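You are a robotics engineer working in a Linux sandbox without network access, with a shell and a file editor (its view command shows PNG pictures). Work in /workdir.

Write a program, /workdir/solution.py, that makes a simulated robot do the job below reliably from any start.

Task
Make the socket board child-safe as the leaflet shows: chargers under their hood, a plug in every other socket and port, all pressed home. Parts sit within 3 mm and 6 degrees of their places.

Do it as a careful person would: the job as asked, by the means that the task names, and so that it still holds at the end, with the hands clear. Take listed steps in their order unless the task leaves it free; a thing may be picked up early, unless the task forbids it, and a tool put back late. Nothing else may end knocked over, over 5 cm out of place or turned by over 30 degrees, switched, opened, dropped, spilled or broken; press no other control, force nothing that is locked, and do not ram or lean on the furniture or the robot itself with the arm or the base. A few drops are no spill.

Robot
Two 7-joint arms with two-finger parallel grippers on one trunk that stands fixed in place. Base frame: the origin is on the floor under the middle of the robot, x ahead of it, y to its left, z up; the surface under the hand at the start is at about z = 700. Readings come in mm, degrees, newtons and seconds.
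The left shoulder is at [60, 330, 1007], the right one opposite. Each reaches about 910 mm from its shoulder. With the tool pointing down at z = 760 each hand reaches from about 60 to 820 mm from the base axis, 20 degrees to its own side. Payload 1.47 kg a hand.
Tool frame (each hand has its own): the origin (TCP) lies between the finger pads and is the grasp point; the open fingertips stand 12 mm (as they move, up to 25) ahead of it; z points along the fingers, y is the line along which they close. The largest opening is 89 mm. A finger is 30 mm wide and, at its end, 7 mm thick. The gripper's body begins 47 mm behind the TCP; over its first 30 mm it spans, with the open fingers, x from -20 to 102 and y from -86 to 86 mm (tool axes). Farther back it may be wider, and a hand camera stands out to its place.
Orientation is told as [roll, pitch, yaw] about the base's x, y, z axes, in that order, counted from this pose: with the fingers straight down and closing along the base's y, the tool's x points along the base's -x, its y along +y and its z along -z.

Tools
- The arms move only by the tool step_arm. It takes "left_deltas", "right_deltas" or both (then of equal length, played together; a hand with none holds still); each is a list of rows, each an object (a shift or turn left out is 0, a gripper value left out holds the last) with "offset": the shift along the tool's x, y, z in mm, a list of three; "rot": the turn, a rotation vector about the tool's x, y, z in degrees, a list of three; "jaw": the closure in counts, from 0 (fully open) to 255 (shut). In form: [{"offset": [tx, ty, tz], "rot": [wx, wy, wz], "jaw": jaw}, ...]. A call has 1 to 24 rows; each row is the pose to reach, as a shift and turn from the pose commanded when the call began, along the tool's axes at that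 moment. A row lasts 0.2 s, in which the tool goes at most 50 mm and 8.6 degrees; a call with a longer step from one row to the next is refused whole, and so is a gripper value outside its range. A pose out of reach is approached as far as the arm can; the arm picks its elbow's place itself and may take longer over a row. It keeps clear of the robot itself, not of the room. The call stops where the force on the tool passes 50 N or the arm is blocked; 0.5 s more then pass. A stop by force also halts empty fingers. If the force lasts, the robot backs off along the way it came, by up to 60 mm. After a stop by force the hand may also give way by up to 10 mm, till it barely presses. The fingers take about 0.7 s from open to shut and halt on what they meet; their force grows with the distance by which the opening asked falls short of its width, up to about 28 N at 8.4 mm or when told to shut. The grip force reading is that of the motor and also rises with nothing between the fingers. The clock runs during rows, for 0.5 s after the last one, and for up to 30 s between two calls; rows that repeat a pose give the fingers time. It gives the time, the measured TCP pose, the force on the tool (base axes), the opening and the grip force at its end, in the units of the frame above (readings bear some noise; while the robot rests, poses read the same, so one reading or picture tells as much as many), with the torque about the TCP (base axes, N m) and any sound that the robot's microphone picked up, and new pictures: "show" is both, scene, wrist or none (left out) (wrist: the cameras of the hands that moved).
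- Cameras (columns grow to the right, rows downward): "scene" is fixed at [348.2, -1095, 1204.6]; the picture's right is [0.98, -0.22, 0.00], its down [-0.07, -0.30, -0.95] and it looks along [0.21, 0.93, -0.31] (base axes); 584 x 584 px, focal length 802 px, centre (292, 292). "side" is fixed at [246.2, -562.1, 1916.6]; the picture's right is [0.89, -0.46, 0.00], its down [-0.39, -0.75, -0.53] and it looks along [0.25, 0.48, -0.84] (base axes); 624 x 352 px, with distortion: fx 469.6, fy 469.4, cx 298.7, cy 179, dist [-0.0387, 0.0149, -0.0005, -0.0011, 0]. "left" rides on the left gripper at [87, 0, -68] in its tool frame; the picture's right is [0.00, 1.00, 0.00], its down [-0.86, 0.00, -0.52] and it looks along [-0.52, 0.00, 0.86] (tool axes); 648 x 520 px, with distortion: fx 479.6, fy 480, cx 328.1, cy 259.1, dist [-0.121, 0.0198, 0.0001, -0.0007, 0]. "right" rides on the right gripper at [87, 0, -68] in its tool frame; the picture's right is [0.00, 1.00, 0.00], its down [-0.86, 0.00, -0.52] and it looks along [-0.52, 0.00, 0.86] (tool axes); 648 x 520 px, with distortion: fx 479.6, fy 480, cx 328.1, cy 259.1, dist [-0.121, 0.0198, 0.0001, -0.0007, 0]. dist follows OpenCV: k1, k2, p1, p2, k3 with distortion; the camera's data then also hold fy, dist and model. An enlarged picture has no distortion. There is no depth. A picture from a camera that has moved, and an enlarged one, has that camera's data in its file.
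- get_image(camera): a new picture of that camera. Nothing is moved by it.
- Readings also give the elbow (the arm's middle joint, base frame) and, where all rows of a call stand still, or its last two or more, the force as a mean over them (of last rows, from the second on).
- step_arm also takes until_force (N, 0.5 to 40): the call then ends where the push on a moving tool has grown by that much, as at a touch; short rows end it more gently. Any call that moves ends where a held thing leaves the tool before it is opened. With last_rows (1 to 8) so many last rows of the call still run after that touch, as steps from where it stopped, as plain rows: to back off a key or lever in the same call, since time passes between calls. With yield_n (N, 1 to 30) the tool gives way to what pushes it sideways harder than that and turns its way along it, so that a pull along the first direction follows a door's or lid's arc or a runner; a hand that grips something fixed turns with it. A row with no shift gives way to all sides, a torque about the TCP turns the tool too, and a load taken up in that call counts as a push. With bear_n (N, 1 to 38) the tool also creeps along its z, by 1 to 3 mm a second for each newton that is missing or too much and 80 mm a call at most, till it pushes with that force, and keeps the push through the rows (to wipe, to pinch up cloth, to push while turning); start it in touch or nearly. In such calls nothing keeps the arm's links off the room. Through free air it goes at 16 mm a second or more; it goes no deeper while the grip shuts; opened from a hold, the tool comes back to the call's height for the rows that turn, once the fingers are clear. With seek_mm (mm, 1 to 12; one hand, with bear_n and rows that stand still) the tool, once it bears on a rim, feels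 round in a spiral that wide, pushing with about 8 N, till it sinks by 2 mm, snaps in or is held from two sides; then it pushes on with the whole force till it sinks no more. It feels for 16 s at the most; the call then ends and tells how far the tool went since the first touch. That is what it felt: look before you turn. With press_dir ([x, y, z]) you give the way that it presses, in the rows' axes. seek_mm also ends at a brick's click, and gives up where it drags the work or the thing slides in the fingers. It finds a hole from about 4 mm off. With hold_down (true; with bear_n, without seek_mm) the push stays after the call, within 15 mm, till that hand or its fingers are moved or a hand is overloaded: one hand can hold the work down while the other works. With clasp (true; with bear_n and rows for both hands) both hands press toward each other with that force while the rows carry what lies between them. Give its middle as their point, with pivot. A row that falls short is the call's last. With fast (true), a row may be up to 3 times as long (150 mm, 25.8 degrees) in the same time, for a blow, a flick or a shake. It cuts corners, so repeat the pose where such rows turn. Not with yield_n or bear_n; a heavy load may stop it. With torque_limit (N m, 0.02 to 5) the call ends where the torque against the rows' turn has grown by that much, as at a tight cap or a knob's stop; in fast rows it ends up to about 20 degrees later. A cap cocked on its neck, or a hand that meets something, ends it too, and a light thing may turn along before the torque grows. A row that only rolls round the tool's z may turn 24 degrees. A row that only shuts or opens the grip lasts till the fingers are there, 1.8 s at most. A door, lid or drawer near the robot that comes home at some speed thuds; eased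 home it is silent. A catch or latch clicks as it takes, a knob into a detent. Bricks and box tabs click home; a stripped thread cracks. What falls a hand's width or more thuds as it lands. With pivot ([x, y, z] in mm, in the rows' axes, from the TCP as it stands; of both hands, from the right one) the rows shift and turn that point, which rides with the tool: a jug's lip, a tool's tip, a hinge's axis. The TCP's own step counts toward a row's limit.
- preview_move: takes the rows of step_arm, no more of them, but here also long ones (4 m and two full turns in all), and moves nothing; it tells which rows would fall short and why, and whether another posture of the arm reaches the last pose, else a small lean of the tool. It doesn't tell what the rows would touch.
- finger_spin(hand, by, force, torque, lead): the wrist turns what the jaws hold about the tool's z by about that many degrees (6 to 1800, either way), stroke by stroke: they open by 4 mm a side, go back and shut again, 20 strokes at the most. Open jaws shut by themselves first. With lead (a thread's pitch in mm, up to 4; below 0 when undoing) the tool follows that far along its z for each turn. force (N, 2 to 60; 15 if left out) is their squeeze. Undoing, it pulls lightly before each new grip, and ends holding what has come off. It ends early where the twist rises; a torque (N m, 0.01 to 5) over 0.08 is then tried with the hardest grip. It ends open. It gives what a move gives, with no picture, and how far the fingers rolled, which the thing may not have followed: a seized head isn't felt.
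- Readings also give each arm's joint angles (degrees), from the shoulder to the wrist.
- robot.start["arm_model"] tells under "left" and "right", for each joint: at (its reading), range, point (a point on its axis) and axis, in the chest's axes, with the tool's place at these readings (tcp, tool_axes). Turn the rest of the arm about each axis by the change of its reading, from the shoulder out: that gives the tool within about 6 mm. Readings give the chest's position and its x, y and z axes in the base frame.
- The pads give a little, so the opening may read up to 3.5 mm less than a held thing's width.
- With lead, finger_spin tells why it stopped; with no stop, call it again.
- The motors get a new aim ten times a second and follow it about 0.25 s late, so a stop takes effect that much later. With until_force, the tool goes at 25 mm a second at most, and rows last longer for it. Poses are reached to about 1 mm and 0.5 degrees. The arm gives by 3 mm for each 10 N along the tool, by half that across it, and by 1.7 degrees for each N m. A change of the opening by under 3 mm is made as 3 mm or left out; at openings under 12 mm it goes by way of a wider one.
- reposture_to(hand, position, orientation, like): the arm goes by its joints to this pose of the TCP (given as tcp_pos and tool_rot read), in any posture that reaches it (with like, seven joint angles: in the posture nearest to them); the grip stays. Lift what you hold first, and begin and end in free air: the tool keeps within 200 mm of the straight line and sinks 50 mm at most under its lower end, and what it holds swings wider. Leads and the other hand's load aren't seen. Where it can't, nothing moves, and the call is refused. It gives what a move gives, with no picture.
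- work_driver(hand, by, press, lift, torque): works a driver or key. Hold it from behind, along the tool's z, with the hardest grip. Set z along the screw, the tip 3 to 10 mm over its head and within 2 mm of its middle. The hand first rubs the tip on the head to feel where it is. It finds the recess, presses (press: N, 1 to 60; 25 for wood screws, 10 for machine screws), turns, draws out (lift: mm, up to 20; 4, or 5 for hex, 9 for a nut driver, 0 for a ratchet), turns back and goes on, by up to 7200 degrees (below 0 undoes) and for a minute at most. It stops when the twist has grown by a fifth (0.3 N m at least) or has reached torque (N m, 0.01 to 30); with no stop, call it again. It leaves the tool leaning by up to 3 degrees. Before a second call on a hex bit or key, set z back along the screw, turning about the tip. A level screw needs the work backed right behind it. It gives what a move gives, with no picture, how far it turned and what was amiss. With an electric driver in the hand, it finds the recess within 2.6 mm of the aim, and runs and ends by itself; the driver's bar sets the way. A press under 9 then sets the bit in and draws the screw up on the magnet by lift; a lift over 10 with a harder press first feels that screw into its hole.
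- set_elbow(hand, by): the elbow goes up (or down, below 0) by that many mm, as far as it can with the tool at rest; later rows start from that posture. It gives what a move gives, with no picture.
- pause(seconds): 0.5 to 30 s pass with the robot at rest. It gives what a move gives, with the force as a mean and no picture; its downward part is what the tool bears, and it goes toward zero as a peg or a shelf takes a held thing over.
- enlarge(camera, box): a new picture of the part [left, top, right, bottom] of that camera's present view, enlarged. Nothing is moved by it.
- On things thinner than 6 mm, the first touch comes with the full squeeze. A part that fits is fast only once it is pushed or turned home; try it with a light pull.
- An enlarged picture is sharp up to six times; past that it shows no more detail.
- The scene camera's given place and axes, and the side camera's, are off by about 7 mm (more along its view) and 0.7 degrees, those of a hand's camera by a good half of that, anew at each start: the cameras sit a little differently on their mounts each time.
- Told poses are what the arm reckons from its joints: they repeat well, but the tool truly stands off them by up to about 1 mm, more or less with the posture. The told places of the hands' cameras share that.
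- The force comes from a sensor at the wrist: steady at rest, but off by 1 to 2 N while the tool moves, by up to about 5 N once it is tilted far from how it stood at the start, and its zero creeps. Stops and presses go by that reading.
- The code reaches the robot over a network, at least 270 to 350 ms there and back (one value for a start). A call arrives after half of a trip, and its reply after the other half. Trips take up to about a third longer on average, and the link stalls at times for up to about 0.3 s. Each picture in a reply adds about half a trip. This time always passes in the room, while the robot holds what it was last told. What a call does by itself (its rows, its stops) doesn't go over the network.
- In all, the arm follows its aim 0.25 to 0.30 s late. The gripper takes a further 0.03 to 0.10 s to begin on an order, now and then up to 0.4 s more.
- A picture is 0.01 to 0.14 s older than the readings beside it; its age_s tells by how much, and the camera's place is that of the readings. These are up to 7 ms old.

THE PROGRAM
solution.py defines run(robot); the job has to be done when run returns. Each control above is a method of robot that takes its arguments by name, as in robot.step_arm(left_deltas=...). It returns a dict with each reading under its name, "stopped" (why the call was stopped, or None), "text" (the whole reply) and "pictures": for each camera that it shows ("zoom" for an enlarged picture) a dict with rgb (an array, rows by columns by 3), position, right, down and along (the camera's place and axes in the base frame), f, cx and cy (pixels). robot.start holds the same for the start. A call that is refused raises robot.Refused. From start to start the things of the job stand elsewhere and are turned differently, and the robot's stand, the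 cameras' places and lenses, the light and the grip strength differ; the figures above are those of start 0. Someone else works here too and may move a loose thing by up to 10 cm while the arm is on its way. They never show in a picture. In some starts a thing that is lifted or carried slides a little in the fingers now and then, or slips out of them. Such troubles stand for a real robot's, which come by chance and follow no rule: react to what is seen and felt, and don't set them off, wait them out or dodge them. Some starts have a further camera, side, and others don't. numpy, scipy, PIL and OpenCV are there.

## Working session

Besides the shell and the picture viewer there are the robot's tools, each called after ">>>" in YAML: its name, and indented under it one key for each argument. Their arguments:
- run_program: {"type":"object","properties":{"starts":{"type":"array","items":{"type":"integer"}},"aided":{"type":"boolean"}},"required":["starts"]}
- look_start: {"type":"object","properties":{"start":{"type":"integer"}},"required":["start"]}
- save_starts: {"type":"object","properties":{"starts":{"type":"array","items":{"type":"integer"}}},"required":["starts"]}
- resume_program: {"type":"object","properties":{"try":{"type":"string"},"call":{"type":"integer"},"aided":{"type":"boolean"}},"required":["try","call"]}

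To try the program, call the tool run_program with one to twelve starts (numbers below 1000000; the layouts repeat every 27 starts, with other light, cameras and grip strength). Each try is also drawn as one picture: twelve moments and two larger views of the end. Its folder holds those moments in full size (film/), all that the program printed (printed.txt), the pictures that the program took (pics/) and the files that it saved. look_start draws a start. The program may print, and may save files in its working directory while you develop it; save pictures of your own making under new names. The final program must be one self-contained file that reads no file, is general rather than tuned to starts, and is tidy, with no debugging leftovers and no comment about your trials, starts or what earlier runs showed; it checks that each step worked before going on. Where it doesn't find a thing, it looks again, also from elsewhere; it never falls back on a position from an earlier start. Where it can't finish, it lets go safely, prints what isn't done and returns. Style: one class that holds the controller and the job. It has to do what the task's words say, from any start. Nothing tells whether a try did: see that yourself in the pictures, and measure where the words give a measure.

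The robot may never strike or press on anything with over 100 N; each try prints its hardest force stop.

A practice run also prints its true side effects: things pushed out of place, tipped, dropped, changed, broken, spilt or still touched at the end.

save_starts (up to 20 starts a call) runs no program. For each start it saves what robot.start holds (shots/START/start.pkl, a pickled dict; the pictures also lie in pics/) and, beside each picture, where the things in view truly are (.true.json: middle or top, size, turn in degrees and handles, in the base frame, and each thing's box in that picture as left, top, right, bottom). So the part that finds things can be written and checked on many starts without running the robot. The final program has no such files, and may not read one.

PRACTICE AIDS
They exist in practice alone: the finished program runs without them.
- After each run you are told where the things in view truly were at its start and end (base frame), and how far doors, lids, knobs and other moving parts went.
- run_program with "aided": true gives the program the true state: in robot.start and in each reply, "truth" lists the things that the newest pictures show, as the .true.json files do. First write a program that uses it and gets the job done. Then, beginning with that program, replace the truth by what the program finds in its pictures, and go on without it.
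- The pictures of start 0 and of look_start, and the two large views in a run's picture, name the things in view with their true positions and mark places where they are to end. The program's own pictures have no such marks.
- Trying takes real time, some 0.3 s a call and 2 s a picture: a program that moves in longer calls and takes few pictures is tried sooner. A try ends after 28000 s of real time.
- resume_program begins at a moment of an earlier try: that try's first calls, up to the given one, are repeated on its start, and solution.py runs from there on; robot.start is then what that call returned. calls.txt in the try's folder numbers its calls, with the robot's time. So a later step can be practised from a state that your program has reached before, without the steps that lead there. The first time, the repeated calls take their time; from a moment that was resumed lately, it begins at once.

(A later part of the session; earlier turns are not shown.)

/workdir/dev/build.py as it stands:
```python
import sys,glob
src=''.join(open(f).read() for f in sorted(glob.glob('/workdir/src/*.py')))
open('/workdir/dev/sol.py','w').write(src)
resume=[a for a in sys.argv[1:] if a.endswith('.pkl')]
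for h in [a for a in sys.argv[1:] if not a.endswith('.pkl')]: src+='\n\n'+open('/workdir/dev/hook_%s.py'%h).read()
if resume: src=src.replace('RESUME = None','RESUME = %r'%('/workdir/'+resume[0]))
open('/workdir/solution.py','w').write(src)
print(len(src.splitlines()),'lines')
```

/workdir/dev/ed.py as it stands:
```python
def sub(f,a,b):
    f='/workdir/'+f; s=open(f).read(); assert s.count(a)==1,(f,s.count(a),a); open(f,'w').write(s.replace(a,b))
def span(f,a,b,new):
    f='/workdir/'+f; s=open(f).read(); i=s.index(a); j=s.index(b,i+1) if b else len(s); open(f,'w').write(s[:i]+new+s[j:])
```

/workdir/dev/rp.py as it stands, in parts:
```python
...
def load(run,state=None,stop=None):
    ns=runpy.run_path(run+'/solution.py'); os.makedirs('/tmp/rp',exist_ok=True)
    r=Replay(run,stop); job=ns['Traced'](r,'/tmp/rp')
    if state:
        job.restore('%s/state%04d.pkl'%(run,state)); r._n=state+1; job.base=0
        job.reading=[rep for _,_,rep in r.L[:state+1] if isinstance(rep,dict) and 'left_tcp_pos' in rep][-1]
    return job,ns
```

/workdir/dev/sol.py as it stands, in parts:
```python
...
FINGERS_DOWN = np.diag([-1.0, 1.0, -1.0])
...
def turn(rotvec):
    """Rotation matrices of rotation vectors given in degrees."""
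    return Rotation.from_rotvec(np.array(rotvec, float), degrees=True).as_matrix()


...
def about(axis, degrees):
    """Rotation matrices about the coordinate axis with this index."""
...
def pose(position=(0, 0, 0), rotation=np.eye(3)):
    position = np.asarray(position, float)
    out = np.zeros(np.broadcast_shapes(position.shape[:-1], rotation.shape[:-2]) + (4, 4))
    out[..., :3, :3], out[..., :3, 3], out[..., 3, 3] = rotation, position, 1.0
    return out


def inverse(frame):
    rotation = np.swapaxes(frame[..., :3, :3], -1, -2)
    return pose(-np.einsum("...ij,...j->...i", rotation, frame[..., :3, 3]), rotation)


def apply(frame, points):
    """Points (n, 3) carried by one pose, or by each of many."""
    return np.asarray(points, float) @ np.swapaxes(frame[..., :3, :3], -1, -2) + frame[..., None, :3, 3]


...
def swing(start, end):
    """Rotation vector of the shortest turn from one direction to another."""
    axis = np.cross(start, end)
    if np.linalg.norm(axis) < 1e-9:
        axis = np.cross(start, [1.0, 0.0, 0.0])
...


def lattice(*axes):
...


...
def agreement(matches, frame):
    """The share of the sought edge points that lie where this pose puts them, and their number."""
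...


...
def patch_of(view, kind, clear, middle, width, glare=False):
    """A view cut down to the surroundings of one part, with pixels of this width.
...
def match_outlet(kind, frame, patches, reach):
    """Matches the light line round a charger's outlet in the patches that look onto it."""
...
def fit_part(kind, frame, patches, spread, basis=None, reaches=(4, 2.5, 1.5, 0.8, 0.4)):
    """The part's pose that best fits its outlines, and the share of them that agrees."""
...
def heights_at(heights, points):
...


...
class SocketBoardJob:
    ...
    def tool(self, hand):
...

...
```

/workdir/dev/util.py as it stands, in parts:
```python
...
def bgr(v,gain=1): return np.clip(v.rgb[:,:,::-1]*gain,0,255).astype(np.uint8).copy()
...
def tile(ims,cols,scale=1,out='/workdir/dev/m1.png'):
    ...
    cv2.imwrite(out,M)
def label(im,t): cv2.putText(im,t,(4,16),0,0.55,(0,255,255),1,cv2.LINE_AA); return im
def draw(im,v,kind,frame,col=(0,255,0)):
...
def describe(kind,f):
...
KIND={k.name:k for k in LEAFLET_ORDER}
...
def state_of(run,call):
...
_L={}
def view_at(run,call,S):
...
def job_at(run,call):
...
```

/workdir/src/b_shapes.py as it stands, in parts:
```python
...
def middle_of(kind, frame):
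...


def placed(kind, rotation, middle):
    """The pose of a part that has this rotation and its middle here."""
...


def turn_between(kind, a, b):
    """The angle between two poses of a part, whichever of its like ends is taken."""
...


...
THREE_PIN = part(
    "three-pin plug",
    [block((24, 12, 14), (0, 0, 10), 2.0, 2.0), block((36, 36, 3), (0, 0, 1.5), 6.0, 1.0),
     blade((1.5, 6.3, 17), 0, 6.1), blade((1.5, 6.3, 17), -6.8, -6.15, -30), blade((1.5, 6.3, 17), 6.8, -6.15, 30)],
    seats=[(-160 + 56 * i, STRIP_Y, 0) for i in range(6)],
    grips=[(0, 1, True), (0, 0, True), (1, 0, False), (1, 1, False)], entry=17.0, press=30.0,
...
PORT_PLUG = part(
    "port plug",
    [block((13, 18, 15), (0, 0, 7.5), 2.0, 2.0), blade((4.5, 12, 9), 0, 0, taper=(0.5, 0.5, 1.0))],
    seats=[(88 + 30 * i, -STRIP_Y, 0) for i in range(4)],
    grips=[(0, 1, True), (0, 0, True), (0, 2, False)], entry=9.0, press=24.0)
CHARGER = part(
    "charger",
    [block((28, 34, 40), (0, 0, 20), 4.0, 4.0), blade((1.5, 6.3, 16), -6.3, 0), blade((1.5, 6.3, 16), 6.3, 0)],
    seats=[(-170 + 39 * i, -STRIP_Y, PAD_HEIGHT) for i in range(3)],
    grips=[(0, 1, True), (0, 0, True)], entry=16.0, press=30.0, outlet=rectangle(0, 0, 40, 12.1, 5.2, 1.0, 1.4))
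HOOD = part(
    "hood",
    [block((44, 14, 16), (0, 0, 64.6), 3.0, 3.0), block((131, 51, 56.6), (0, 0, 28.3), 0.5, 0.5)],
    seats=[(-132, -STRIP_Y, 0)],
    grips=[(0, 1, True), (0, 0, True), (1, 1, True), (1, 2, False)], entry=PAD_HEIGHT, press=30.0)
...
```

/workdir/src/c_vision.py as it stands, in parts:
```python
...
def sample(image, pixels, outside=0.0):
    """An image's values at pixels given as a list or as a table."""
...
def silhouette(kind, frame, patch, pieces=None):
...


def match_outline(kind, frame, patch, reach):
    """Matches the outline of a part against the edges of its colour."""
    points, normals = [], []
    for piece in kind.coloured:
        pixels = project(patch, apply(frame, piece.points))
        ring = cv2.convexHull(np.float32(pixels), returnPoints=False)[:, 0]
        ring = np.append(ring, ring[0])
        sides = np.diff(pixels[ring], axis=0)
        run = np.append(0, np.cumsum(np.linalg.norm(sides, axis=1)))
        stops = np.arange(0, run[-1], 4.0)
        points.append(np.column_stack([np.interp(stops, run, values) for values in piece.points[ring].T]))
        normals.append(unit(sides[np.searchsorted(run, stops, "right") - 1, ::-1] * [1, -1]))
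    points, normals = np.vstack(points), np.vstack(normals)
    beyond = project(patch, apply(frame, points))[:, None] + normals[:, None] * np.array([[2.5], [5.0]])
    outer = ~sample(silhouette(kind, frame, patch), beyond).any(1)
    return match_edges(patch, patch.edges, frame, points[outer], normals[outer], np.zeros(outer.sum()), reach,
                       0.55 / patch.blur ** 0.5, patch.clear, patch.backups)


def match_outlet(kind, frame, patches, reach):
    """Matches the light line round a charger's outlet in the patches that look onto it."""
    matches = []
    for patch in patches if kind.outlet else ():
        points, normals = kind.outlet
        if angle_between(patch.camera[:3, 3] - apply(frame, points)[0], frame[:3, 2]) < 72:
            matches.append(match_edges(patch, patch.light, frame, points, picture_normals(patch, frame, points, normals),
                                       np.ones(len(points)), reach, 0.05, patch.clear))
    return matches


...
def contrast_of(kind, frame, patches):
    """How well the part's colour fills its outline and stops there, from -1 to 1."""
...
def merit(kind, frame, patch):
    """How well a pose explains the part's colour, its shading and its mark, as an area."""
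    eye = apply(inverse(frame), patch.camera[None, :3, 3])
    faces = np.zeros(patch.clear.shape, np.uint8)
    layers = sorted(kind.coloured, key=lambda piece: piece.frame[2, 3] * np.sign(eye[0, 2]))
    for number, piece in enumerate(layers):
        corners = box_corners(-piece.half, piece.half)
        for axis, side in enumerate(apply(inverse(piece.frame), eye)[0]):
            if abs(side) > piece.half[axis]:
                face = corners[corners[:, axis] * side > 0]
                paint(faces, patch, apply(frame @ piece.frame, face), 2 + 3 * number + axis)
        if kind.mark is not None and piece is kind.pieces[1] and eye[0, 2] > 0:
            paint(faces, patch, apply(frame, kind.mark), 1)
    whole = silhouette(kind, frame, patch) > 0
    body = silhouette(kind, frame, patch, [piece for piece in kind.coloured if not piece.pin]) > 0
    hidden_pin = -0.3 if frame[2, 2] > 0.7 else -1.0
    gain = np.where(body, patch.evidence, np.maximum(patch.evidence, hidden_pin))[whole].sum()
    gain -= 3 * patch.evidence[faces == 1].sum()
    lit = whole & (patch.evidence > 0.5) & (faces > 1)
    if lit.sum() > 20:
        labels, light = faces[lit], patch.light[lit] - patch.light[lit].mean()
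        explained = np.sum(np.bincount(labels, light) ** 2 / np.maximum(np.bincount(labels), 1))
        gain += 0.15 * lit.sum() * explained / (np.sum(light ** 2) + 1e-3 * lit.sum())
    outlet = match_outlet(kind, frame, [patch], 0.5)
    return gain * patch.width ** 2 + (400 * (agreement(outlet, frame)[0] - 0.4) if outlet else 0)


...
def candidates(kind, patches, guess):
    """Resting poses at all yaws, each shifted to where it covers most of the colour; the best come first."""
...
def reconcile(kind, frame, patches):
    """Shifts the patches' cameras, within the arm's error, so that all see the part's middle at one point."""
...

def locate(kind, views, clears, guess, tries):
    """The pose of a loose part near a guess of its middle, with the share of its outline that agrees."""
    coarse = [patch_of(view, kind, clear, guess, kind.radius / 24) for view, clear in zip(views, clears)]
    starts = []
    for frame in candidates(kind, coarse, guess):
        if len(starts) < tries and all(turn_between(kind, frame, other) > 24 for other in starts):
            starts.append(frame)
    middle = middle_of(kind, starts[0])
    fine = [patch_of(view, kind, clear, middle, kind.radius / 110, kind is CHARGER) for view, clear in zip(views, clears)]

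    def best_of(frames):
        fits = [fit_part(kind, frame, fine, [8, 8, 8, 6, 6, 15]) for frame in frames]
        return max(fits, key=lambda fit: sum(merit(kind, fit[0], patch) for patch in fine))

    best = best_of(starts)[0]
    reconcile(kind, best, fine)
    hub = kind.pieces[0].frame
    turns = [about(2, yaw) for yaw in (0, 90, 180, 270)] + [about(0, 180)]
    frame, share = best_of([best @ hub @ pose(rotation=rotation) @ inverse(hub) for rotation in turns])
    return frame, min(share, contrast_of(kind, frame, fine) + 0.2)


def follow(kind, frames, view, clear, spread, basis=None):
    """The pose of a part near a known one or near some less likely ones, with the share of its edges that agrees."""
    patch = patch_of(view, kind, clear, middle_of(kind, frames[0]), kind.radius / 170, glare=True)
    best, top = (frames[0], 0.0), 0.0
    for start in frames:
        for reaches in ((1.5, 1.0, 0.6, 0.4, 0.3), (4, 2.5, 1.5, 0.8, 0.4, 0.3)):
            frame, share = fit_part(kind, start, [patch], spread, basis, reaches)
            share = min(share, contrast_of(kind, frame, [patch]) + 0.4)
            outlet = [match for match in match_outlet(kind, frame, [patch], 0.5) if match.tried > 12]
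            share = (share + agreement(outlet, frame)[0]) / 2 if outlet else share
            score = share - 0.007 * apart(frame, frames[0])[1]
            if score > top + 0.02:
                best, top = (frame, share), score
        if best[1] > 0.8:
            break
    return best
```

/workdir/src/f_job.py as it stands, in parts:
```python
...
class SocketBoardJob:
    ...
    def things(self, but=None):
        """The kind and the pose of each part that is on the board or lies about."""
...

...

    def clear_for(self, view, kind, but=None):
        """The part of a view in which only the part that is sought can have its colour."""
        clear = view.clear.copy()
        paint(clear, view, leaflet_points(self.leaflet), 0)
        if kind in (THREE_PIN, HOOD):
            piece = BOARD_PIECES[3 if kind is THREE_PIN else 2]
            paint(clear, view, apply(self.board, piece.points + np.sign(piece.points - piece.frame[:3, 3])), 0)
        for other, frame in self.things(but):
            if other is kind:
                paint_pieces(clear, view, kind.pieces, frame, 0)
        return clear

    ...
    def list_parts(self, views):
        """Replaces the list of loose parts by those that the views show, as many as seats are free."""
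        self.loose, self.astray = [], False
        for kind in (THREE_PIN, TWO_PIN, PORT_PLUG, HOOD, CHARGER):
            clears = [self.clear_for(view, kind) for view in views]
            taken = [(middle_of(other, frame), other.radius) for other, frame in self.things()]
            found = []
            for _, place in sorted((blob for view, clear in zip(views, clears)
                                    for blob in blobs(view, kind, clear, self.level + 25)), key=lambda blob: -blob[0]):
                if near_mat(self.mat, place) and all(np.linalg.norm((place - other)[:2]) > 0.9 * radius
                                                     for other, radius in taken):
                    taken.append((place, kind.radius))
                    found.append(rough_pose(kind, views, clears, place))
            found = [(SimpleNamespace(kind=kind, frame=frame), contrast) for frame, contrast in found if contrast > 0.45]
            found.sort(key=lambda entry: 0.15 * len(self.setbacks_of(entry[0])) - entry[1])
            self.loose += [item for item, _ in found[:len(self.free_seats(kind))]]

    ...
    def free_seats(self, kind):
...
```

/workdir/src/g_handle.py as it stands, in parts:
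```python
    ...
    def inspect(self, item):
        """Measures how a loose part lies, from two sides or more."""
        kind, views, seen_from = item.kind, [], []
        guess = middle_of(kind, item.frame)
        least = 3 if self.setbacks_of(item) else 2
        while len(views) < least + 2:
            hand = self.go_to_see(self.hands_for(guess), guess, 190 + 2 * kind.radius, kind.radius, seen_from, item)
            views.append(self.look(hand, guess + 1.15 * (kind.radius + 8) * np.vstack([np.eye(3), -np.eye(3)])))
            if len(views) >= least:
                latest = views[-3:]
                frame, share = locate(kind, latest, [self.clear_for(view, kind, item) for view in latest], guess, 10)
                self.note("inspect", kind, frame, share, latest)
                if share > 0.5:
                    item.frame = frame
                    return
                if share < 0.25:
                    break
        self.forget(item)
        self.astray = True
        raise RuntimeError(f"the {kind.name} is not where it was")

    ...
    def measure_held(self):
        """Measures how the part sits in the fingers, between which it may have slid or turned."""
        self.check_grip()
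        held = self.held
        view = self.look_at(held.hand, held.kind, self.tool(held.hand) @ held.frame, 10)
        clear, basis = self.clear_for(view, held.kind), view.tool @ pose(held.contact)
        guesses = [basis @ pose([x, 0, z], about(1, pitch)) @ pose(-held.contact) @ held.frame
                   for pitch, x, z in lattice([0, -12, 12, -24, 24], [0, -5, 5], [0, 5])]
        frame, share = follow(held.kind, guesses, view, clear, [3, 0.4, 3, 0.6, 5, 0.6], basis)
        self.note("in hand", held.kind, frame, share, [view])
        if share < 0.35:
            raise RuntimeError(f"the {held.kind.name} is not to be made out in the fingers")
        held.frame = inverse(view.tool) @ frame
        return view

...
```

View /workdir/dev/m1.png

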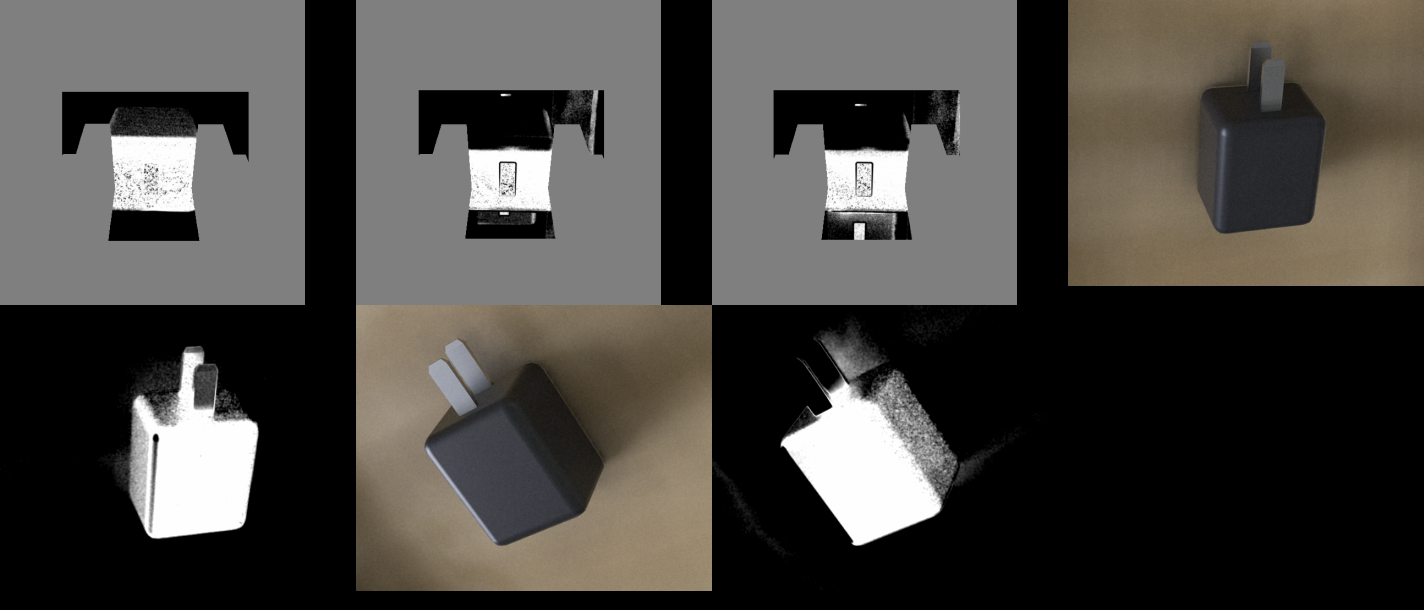

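```bash
cd /workdir/dev; cat > t23.py <<'E'
from util import *
import util,re
run='../runs/020_start3'; S=state_of(run,299+932); k=CHARGER
ims=[]
for c,p,yaw in ((946,[779.0, 184.1, 790.5],-14),(950,[779.8, 82.2, 827.0],11),(991,None,0)):
    v=view_at(run,c,S)
    if p is None: f=v.tool@pose([0,0,0],about(1,45))@pose(rotation=FINGERS_DOWN); f=placed(k,f[:3,:3],np.array([627.6, 174.3, 769.0])); print(describe(k,f))
    else: f=placed(k,about(2,yaw),np.array(p))
    patch=patch_of(v,k,v.clear,middle_of(k,f),k.radius/170,True)
    f,s=fit_part(k,f,[patch],[3,3,3,3,3,3]); h=inverse(v.tool)@f
    print(c,'edges %.2f'%s,'middle in tool',middle_of(k,h),'y axis',h[:3,1],'gap',v.gap)
    # nominal: y axis along tool y, centred
    R=turn(swing(h[:3,1],np.sign(h[1,1])*np.array([0,1.,0])))@h[:3,:3]; m=middle_of(k,h)*[1,0,1]
    for dx in (0,-1.8,2):
      n=v.tool@placed(k,R,m+[dx,0,0]); basis=v.tool@pose(m)
      for reaches in ((1.5, 1.0, 0.6, 0.4, 0.3), (4, 2.5, 1.5, 0.8, 0.4, 0.3)):
        g,s=fit_part(k,n,[patch],[3, 0.4, 3, 0.6, 5, 0.6],basis,reaches); o=match_outlet(k,g,[patch],0.5)
        print('   ',dx,'%.2f'%s,'outlet %.2f'%agreement(o,g)[0],middle_of(k,inverse(v.tool)@g))
E
python t23.py
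```

```text
946 edges 1.00 middle in tool [ 1.08 -0.77 27.88] y axis [ 0.01 -1.    0.02] gap 33.9
    0 0.96 outlet 0.86 [ 0.76 -0.71 28.23]
    0 0.97 outlet 0.86 [ 0.73 -0.69 28.26]
    -1.8 0.97 outlet 0.86 [ 0.63 -0.7  28.37]
    -1.8 0.97 outlet 0.86 [ 0.61 -0.69 28.4 ]
    2 0.92 outlet 0.73 [ 0.88 -0.68 28.91]
    2 0.93 outlet 0.64 [ 1.34 -0.59 27.62]
950 edges 0.98 middle in tool [ 1.28 -0.79 27.81] y axis [ 0.01 -1.    0.02] gap 33.9
    0 0.99 outlet 1.00 [ 1.23 -0.7  27.88]
    0 1.00 outlet 1.00 [ 1.26 -0.66 27.85]
    -1.8 1.00 outlet 1.00 [ 1.2  -0.67 27.91]
    -1.8 0.93 outlet 0.64 [ 1.2  -0.64 27.91]
    2 0.68 outlet 0.05 [ 1.77 -0.54 27.95]
    2 0.99 outlet 1.00 [ 1.32 -0.69 27.78]
[627.6 174.3 769. ] tilt 1 yaw -2
991 edges 0.63 middle in tool [-1.22 -0.34 30.42] y axis [ 0.    1.   -0.01] gap 33.9
    0 0.60 outlet 0.00 [-1.43 -0.16 30.45]
    0 0.60 outlet 0.00 [-1.43 -0.16 30.45]
    -1.8 0.60 outlet 0.00 [-1.47 -0.16 30.48]
    -1.8 0.60 outlet 0.00 [-1.47 -0.15 30.48]
    2 0.53 outlet 0.00 [ 2.47  0.13 28.49]
    2 0.53 outlet 0.00 [ 2.24  0.09 28.67]
```

```bash
cd /workdir/dev; python - <<'E'
from ed import *
sub('src/c_vision.py','''def match_outline(kind, frame, patch, reach):
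    """Matches the outline of a part against the edges of its colour."""
    points, normals = [], []
    for piece in kind.coloured:''','''def match_outline(kind, frame, patch, reach, pins=()):
    """Matches the outline of a part, or only that of its bare pins, against the edges of its colour."""
    points, normals = [], []
    for piece in pins or kind.coloured:''')
sub('src/c_vision.py','outer = ~sample(silhouette(kind, frame, patch), beyond).any(1)','outer = ~sample(silhouette(kind, frame, patch, [*kind.coloured, *pins]), beyond).any(1)')
sub('src/c_vision.py','''np.ones(len(points)), reach, 0.05, patch.clear))
''','''np.ones(len(points)), reach, 0.05, patch.clear))
            matches[-1].sigma += 0.08
''')
sub('src/c_vision.py','''    outlet = match_outlet(kind, frame, [patch], 0.5)
    return gain * patch.width ** 2 + (400 * (agreement(outlet, frame)[0] - 0.4) if outlet else 0)''','''    details = match_outlet(kind, frame, [patch], 0.5)
    if kind.outlet and frame[2, 2] < 0.7:
        details.append(match_outline(kind, frame, patch, 0.8, kind.pieces[1:]))
        details[-1].sigma += 0.2
    return gain * patch.width ** 2 + sum(400 * (agreement([match], frame)[0] - 0.4) for match in details
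                                         if match.tried > 12)''')
span('src/c_vision.py','def locate(','def follow(','''def locate(kind, views, clears, guess, floor):
    """The pose of a loose part over this floor, near a guess of its middle, with the share of its outline that agrees."""
    def sunk(frame):
        return max(floor - 3 - apply(frame, kind.points)[:, 2].min(), 0)

    def best_of(frames):
        fits = [fit_part(kind, frame, fine, [8, 8, 8, 6, 6, 15]) for frame in frames]
        return max(fits, key=lambda fit: sum(merit(kind, fit[0], patch) - 40 * sunk(fit[0]) for patch in fine))

    coarse = [patch_of(view, kind, clear, guess, kind.radius / 24) for view, clear in zip(views, clears)]
    starts = []
    for frame in sorted(candidates(kind, coarse, guess), key=lambda frame: sunk(frame) > 4):
        if len(starts) < 10 and all(turn_between(kind, frame, other) > 24 for other in starts):
            starts.append(frame)
    middle = middle_of(kind, starts[0])
    fine = [patch_of(view, kind, clear, middle, kind.radius / 110, kind is CHARGER) for view, clear in zip(views, clears)]
    best = best_of(starts)[0]
    reconcile(kind, best, fine)
    hub, turns = kind.pieces[0].frame, [about(2, yaw) for yaw in (0, 90, 180, 270)] + [about(0, 180)]
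    if kind in (PORT_PLUG, CHARGER):
        turns = [about(axis, angle) @ about(2, yaw) for yaw in (0, 90)
                 for axis, angle in ((0, 0), (0, 90), (0, 180), (0, 270), (1, 90), (1, 270))]
    frame, share = best_of([best @ hub @ pose(rotation=rotation) @ inverse(hub) for rotation in turns])
    return frame, min(share, contrast_of(kind, frame, fine) + 0.2)


''')
sub('src/c_vision.py','((1.5, 1.0, 0.6, 0.4, 0.3), (4, 2.5, 1.5, 0.8, 0.4, 0.3))','((1.5, 1.2, 0.9, 0.6, 0.4, 0.3), (4, 2.5, 1.5, 1.2, 0.9, 0.6, 0.4, 0.3))')
sub('src/g_handle.py','''                frame, share = locate(kind, latest, [self.clear_for(view, kind, item) for view in latest], guess, 10)''','''                floor = heights_at(self.ground, guess + lattice([-30, 0, 30], [-30, 0, 30], [0])).min()
                frame, share = locate(kind, latest, [self.clear_for(view, kind, item) for view in latest], guess,
                                      min(floor, self.level))''')
sub('src/g_handle.py','''        clear, basis = self.clear_for(view, held.kind), view.tool @ pose(held.contact)
''','''        clear = view.clear if held.kind is CHARGER else self.clear_for(view, held.kind)
        basis = view.tool @ pose(held.contact)
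''')
sub('src/g_handle.py','[3, 0.4, 3, 0.6, 5, 0.6]','[3, 0.9, 3, 1, 5, 1]')
sub('src/f_job.py','''        if kind in (THREE_PIN, HOOD):
''','''        if kind is THREE_PIN or kind is HOOD and not pad_too:
''')
sub('src/f_job.py','def clear_for(self, view, kind, but=None):','def clear_for(self, view, kind, but=None, pad_too=False):')
sub('src/f_job.py','''            clears = [self.clear_for(view, kind) for view in views]
            taken = [(middle_of(other, frame), other.radius) for other, frame in self.things()]
''','''            clears = [self.clear_for(view, kind, pad_too=not self.free_seats(CHARGER)) for view in views]
            taken = [(middle_of(other, frame), other.radius) for other, frame in self.things() if kind is CHARGER]
''')
E
python build.py log trace; cat t13.py; cat > t13.py <<'E'
# re-locate logged inspections: t13.py RUN base calls...
from util import *
import re,util
run=glob.glob('../runs/%s*'%sys.argv[1])[0]; base=int(sys.argv[2]); want=sys.argv[3:]; L=logs.load(run); util._L[run]=L; ims=[]
for l in open(run+'/trace.txt'):
    m=re.match(r'\[(\d+) \d+\] inspect (.*?) (\[.*?\]) tilt (\S+) yaw (\S+) share (\S+)',l)
    if not m or not (m[1] in want or m[2][:4] in want): continue
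    c=int(m[1]); job=job_at(run,c+base); S=state_of(run,c+base); k=KIND[m[2]]; g=np.array(eval(m[3]))
    n=len(glob.glob(run+'/v%04d_inspect*'%c)); vs=[view_at(run,i,S) for i in [i for i in range(c+1) if L[i][0]=='enlarge'][-n:]]
    job.loose=[i for i in job.loose if np.linalg.norm(middle_of(i.kind,i.frame)-g)>25 and i.kind is k][:0]
    t=time.time(); f,s=locate(k,vs,[job.clear_for(v,k) for v in vs],g,job.level-15*(g[2]<job.level+6))
    print(c,m[2][:6],m[3],m[4],m[6],'->',describe(k,f),'%.2f %.1fs'%(s,time.time()-t))
    for v in vs[:2]: im=bgr(v); draw(im,v,k,f); ims.append(label(im,'%d %.2f'%(c,s)))
tile(ims[:24],6,0.4,'m2.png')
E
python t13.py 020 299 char port
```

```text
2122 lines
# rerun locate on logged inspect views
from util import *
import re
run=glob.glob('/workdir/runs/'+sys.argv[1]+'*')[0]; ims=[]; L=logs.load(run)
for l in open(run+'/trace.txt'):
    m=re.match(r'\[(\d+) \d+\] inspect (.*?) (\[.*?\]) tilt (\S+) yaw (\S+) share (\S+)',l)
    if not m or (sys.argv[2:] and int(m[1]) not in map(int,sys.argv[2:])): continue
    c=int(m[1]); S=state_of(run,c); k=KIND[m[2]]; n=len(glob.glob(run+'/v%04d_inspect*'%c))
    calls=[i for i in range(c+1) if L[i][0]=='enlarge'][-n:]; vs=[view_at(run,i,S) for i in calls]
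    t=time.time(); f,s=locate(k,vs,[v.clear for v in vs],np.array(eval(m[3])),10)
    print(c,m[2],m[3],m[4],m[5],m[6],'->',describe(k,f),'%.2f %.1fs'%(s,time.time()-t))
    for v in vs:
        im,cv=cutview(v,middle_of(k,f),k.radius*1.25,300); draw(im,cv,k,f); ims.append(label(im,'%d %.2f'%(c,s)))
tile(ims,6,out='/workdir/dev/m2.png')
424 port p [590.5, -320.9, 741.8] 1 0.87 -> [ 590.5 -320.9  741.8] tilt 1 yaw 90 0.86 1.0s
461 port p [547.9, -16.1, 734.1] 92 0.62 -> [547.9 -16.1 734.1] tilt 92 yaw -176 0.63 0.8s
480 port p [689.2, -159.7, 722.5] 89 0.99 -> [ 689.2 -159.7  722.5] tilt 89 yaw -16 0.99 0.7s
508 port p [630.2, 178.7, 730.8] 0 0.98 -> [630.2 178.7 730.8] tilt 0 yaw 27 0.98 0.8s
542 port p [636.4, -321.1, 742.1] 3 0.89 -> [ 636.4 -321.1  742.1] tilt 3 yaw 90 0.90 0.9s
579 port p [482.7, 16.1, 761.5] 93 0.79 -> [482.7  16.1 761.5] tilt 93 yaw -153 0.79 1.1s
600 port p [610.4, 178.1, 722.3] 90 0.90 -> [610.4 178.1 722.3] tilt 90 yaw -174 0.90 1.0s
624 port p [589.9, -180.6, 730.0] 0 0.93 -> [ 589.9 -180.6  730. ] tilt 0 yaw 0 0.93 1.1s
653 port p [682.7, -320.6, 741.8] 2 0.85 -> [ 682.7 -320.6  741.8] tilt 2 yaw 90 0.85 1.1s
693 port p [549.4, 6.7, 770.6] 1 0.89 -> [549.4   6.7 770.6] tilt 1 yaw 10 0.89 1.1s
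727 port p [728.2, -321.1, 741.3] 6 0.81 -> [ 728.2 -321.1  741.3] tilt 6 yaw 90 0.81 1.1s
764 port p [555.2, 7.4, 770.6] 1 0.90 -> [555.2   7.4 770.6] tilt 1 yaw 175 0.89 1.1s
793 charge [585.5, 403.9, 755.1] 1 0.91 -> [585.5 403.9 755. ] tilt 1 yaw 90 0.92 1.1s
831 charge [649.0, 403.6, 754.1] 1 0.80 -> [648.9 403.5 753.9] tilt 1 yaw 90 0.81 1.2s
865 charge [674.3, 141.0, 729.1] 90 0.65 -> [674.1 141.1 729.3] tilt 90 yaw 131 0.67 0.9s
886 charge [628.6, 178.6, 727.2] 174 0.58 -> [630.  179.  729.3] tilt 90 yaw 79 0.90 1.0s
900 charge [713.2, 404.8, 754.7] 3 0.74 -> [713.3 404.7 754.6] tilt 2 yaw 90 0.76 2.0s
939 charge [778.5, 183.8, 751.3] 0 0.83 -> [778.5 183.8 751.4] tilt 0 yaw 167 0.83 1.3s
981 charge [626.6, 173.5, 729.4] 90 0.91 -> [626.6 173.5 729.4] tilt 90 yaw 51 0.91 1.2s
numpy/_core/fromnumeric.py:3860: RuntimeWarning: Mean of empty slice.
  return _methods._mean(a, axis=axis, dtype=dtype,
numpy/_core/_methods.py:144: RuntimeWarning: invalid value encountered in scalar divide
  ret = ret.dtype.type(ret / rcount)
Traceback (most recent call last):
  File "/workdir/dev/t13.py", line 11, in <module>
    t=time.time(); f,s=locate(k,vs,[job.clear_for(v,k) for v in vs],g,job.level-15*(g[2]<job.level+6))
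                       ~~~~~~^^^^^^^^^^^^^^^^^^^^^^^^^^^^^^^^^^^^^^^^^^^^^^^^^^^^^^^^^^^^^^^^^^^^^^^^^
  File "/workdir/dev/sol.py", line 842, in locate
    best = best_of(starts)[0]
           ~~~~~~~^^^^^^^^
  File "/workdir/dev/sol.py", line 833, in best_of
    return max(fits, key=lambda fit: sum(merit(kind, fit[0], patch) - 40 * sunk(fit[0]) for patch in fine))
  File "/workdir/dev/sol.py", line 833, in <lambda>
    return max(fits, key=lambda fit: sum(merit(kind, fit[0], patch) - 40 * sunk(fit[0]) for patch in fine))
                                     ~~~^^^^^^^^^^^^^^^^^^^^^^^^^^^^^^^^^^^^^^^^^^^^^^^^^^^^^^^^^^^^^^^^^^
  File "/workdir/dev/sol.py", line 833, in <genexpr>
    return max(fits, key=lambda fit: sum(merit(kind, fit[0], patch) - 40 * sunk(fit[0]) for patch in fine))
                                         ~~~~~^^^^^^^^^^^^^^^^^^^^^
  File "/workdir/dev/sol.py", line 787, in merit
    details.append(match_outline(kind, frame, patch, 0.8, kind.pieces[1:]))
                   ~~~~~~~~~~~~~^^^^^^^^^^^^^^^^^^^^^^^^^^^^^^^^^^^^^^^^^^
  File "/workdir/dev/sol.py", line 722, in match_outline
    return match_edges(patch, patch.edges, frame, points[outer], normals[outer], np.zeros(outer.sum()), reach,
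  File "/workdir/dev/sol.py", line 493, in match_edges
    usable = cv2.erode(sample(clear, across), np.ones((1, 5)))[:, 2:-2] > 0
             ~~~~~~~~~^^^^^^^^^^^^^^^^^^^^^^^^^^^^^^^^^^^^^^^^
cv2.error: OpenCV(4.12.0) /io/opencv/modules/imgproc/src/morph.dispatch.cpp:1025: error: (-215:Assertion failed) !src.empty() in function 'erode'
```

```bash
cd /workdir; ls; wc -l src/*.py
```

```text
dev
pics
runs
shots
solution.py
src
start0
   226 src/a_geometry.py
   153 src/b_shapes.py
   490 src/c_vision.py
   113 src/d_map.py
   330 src/e_plan.py
   321 src/f_job.py
   371 src/g_handle.py
  2004 total
```

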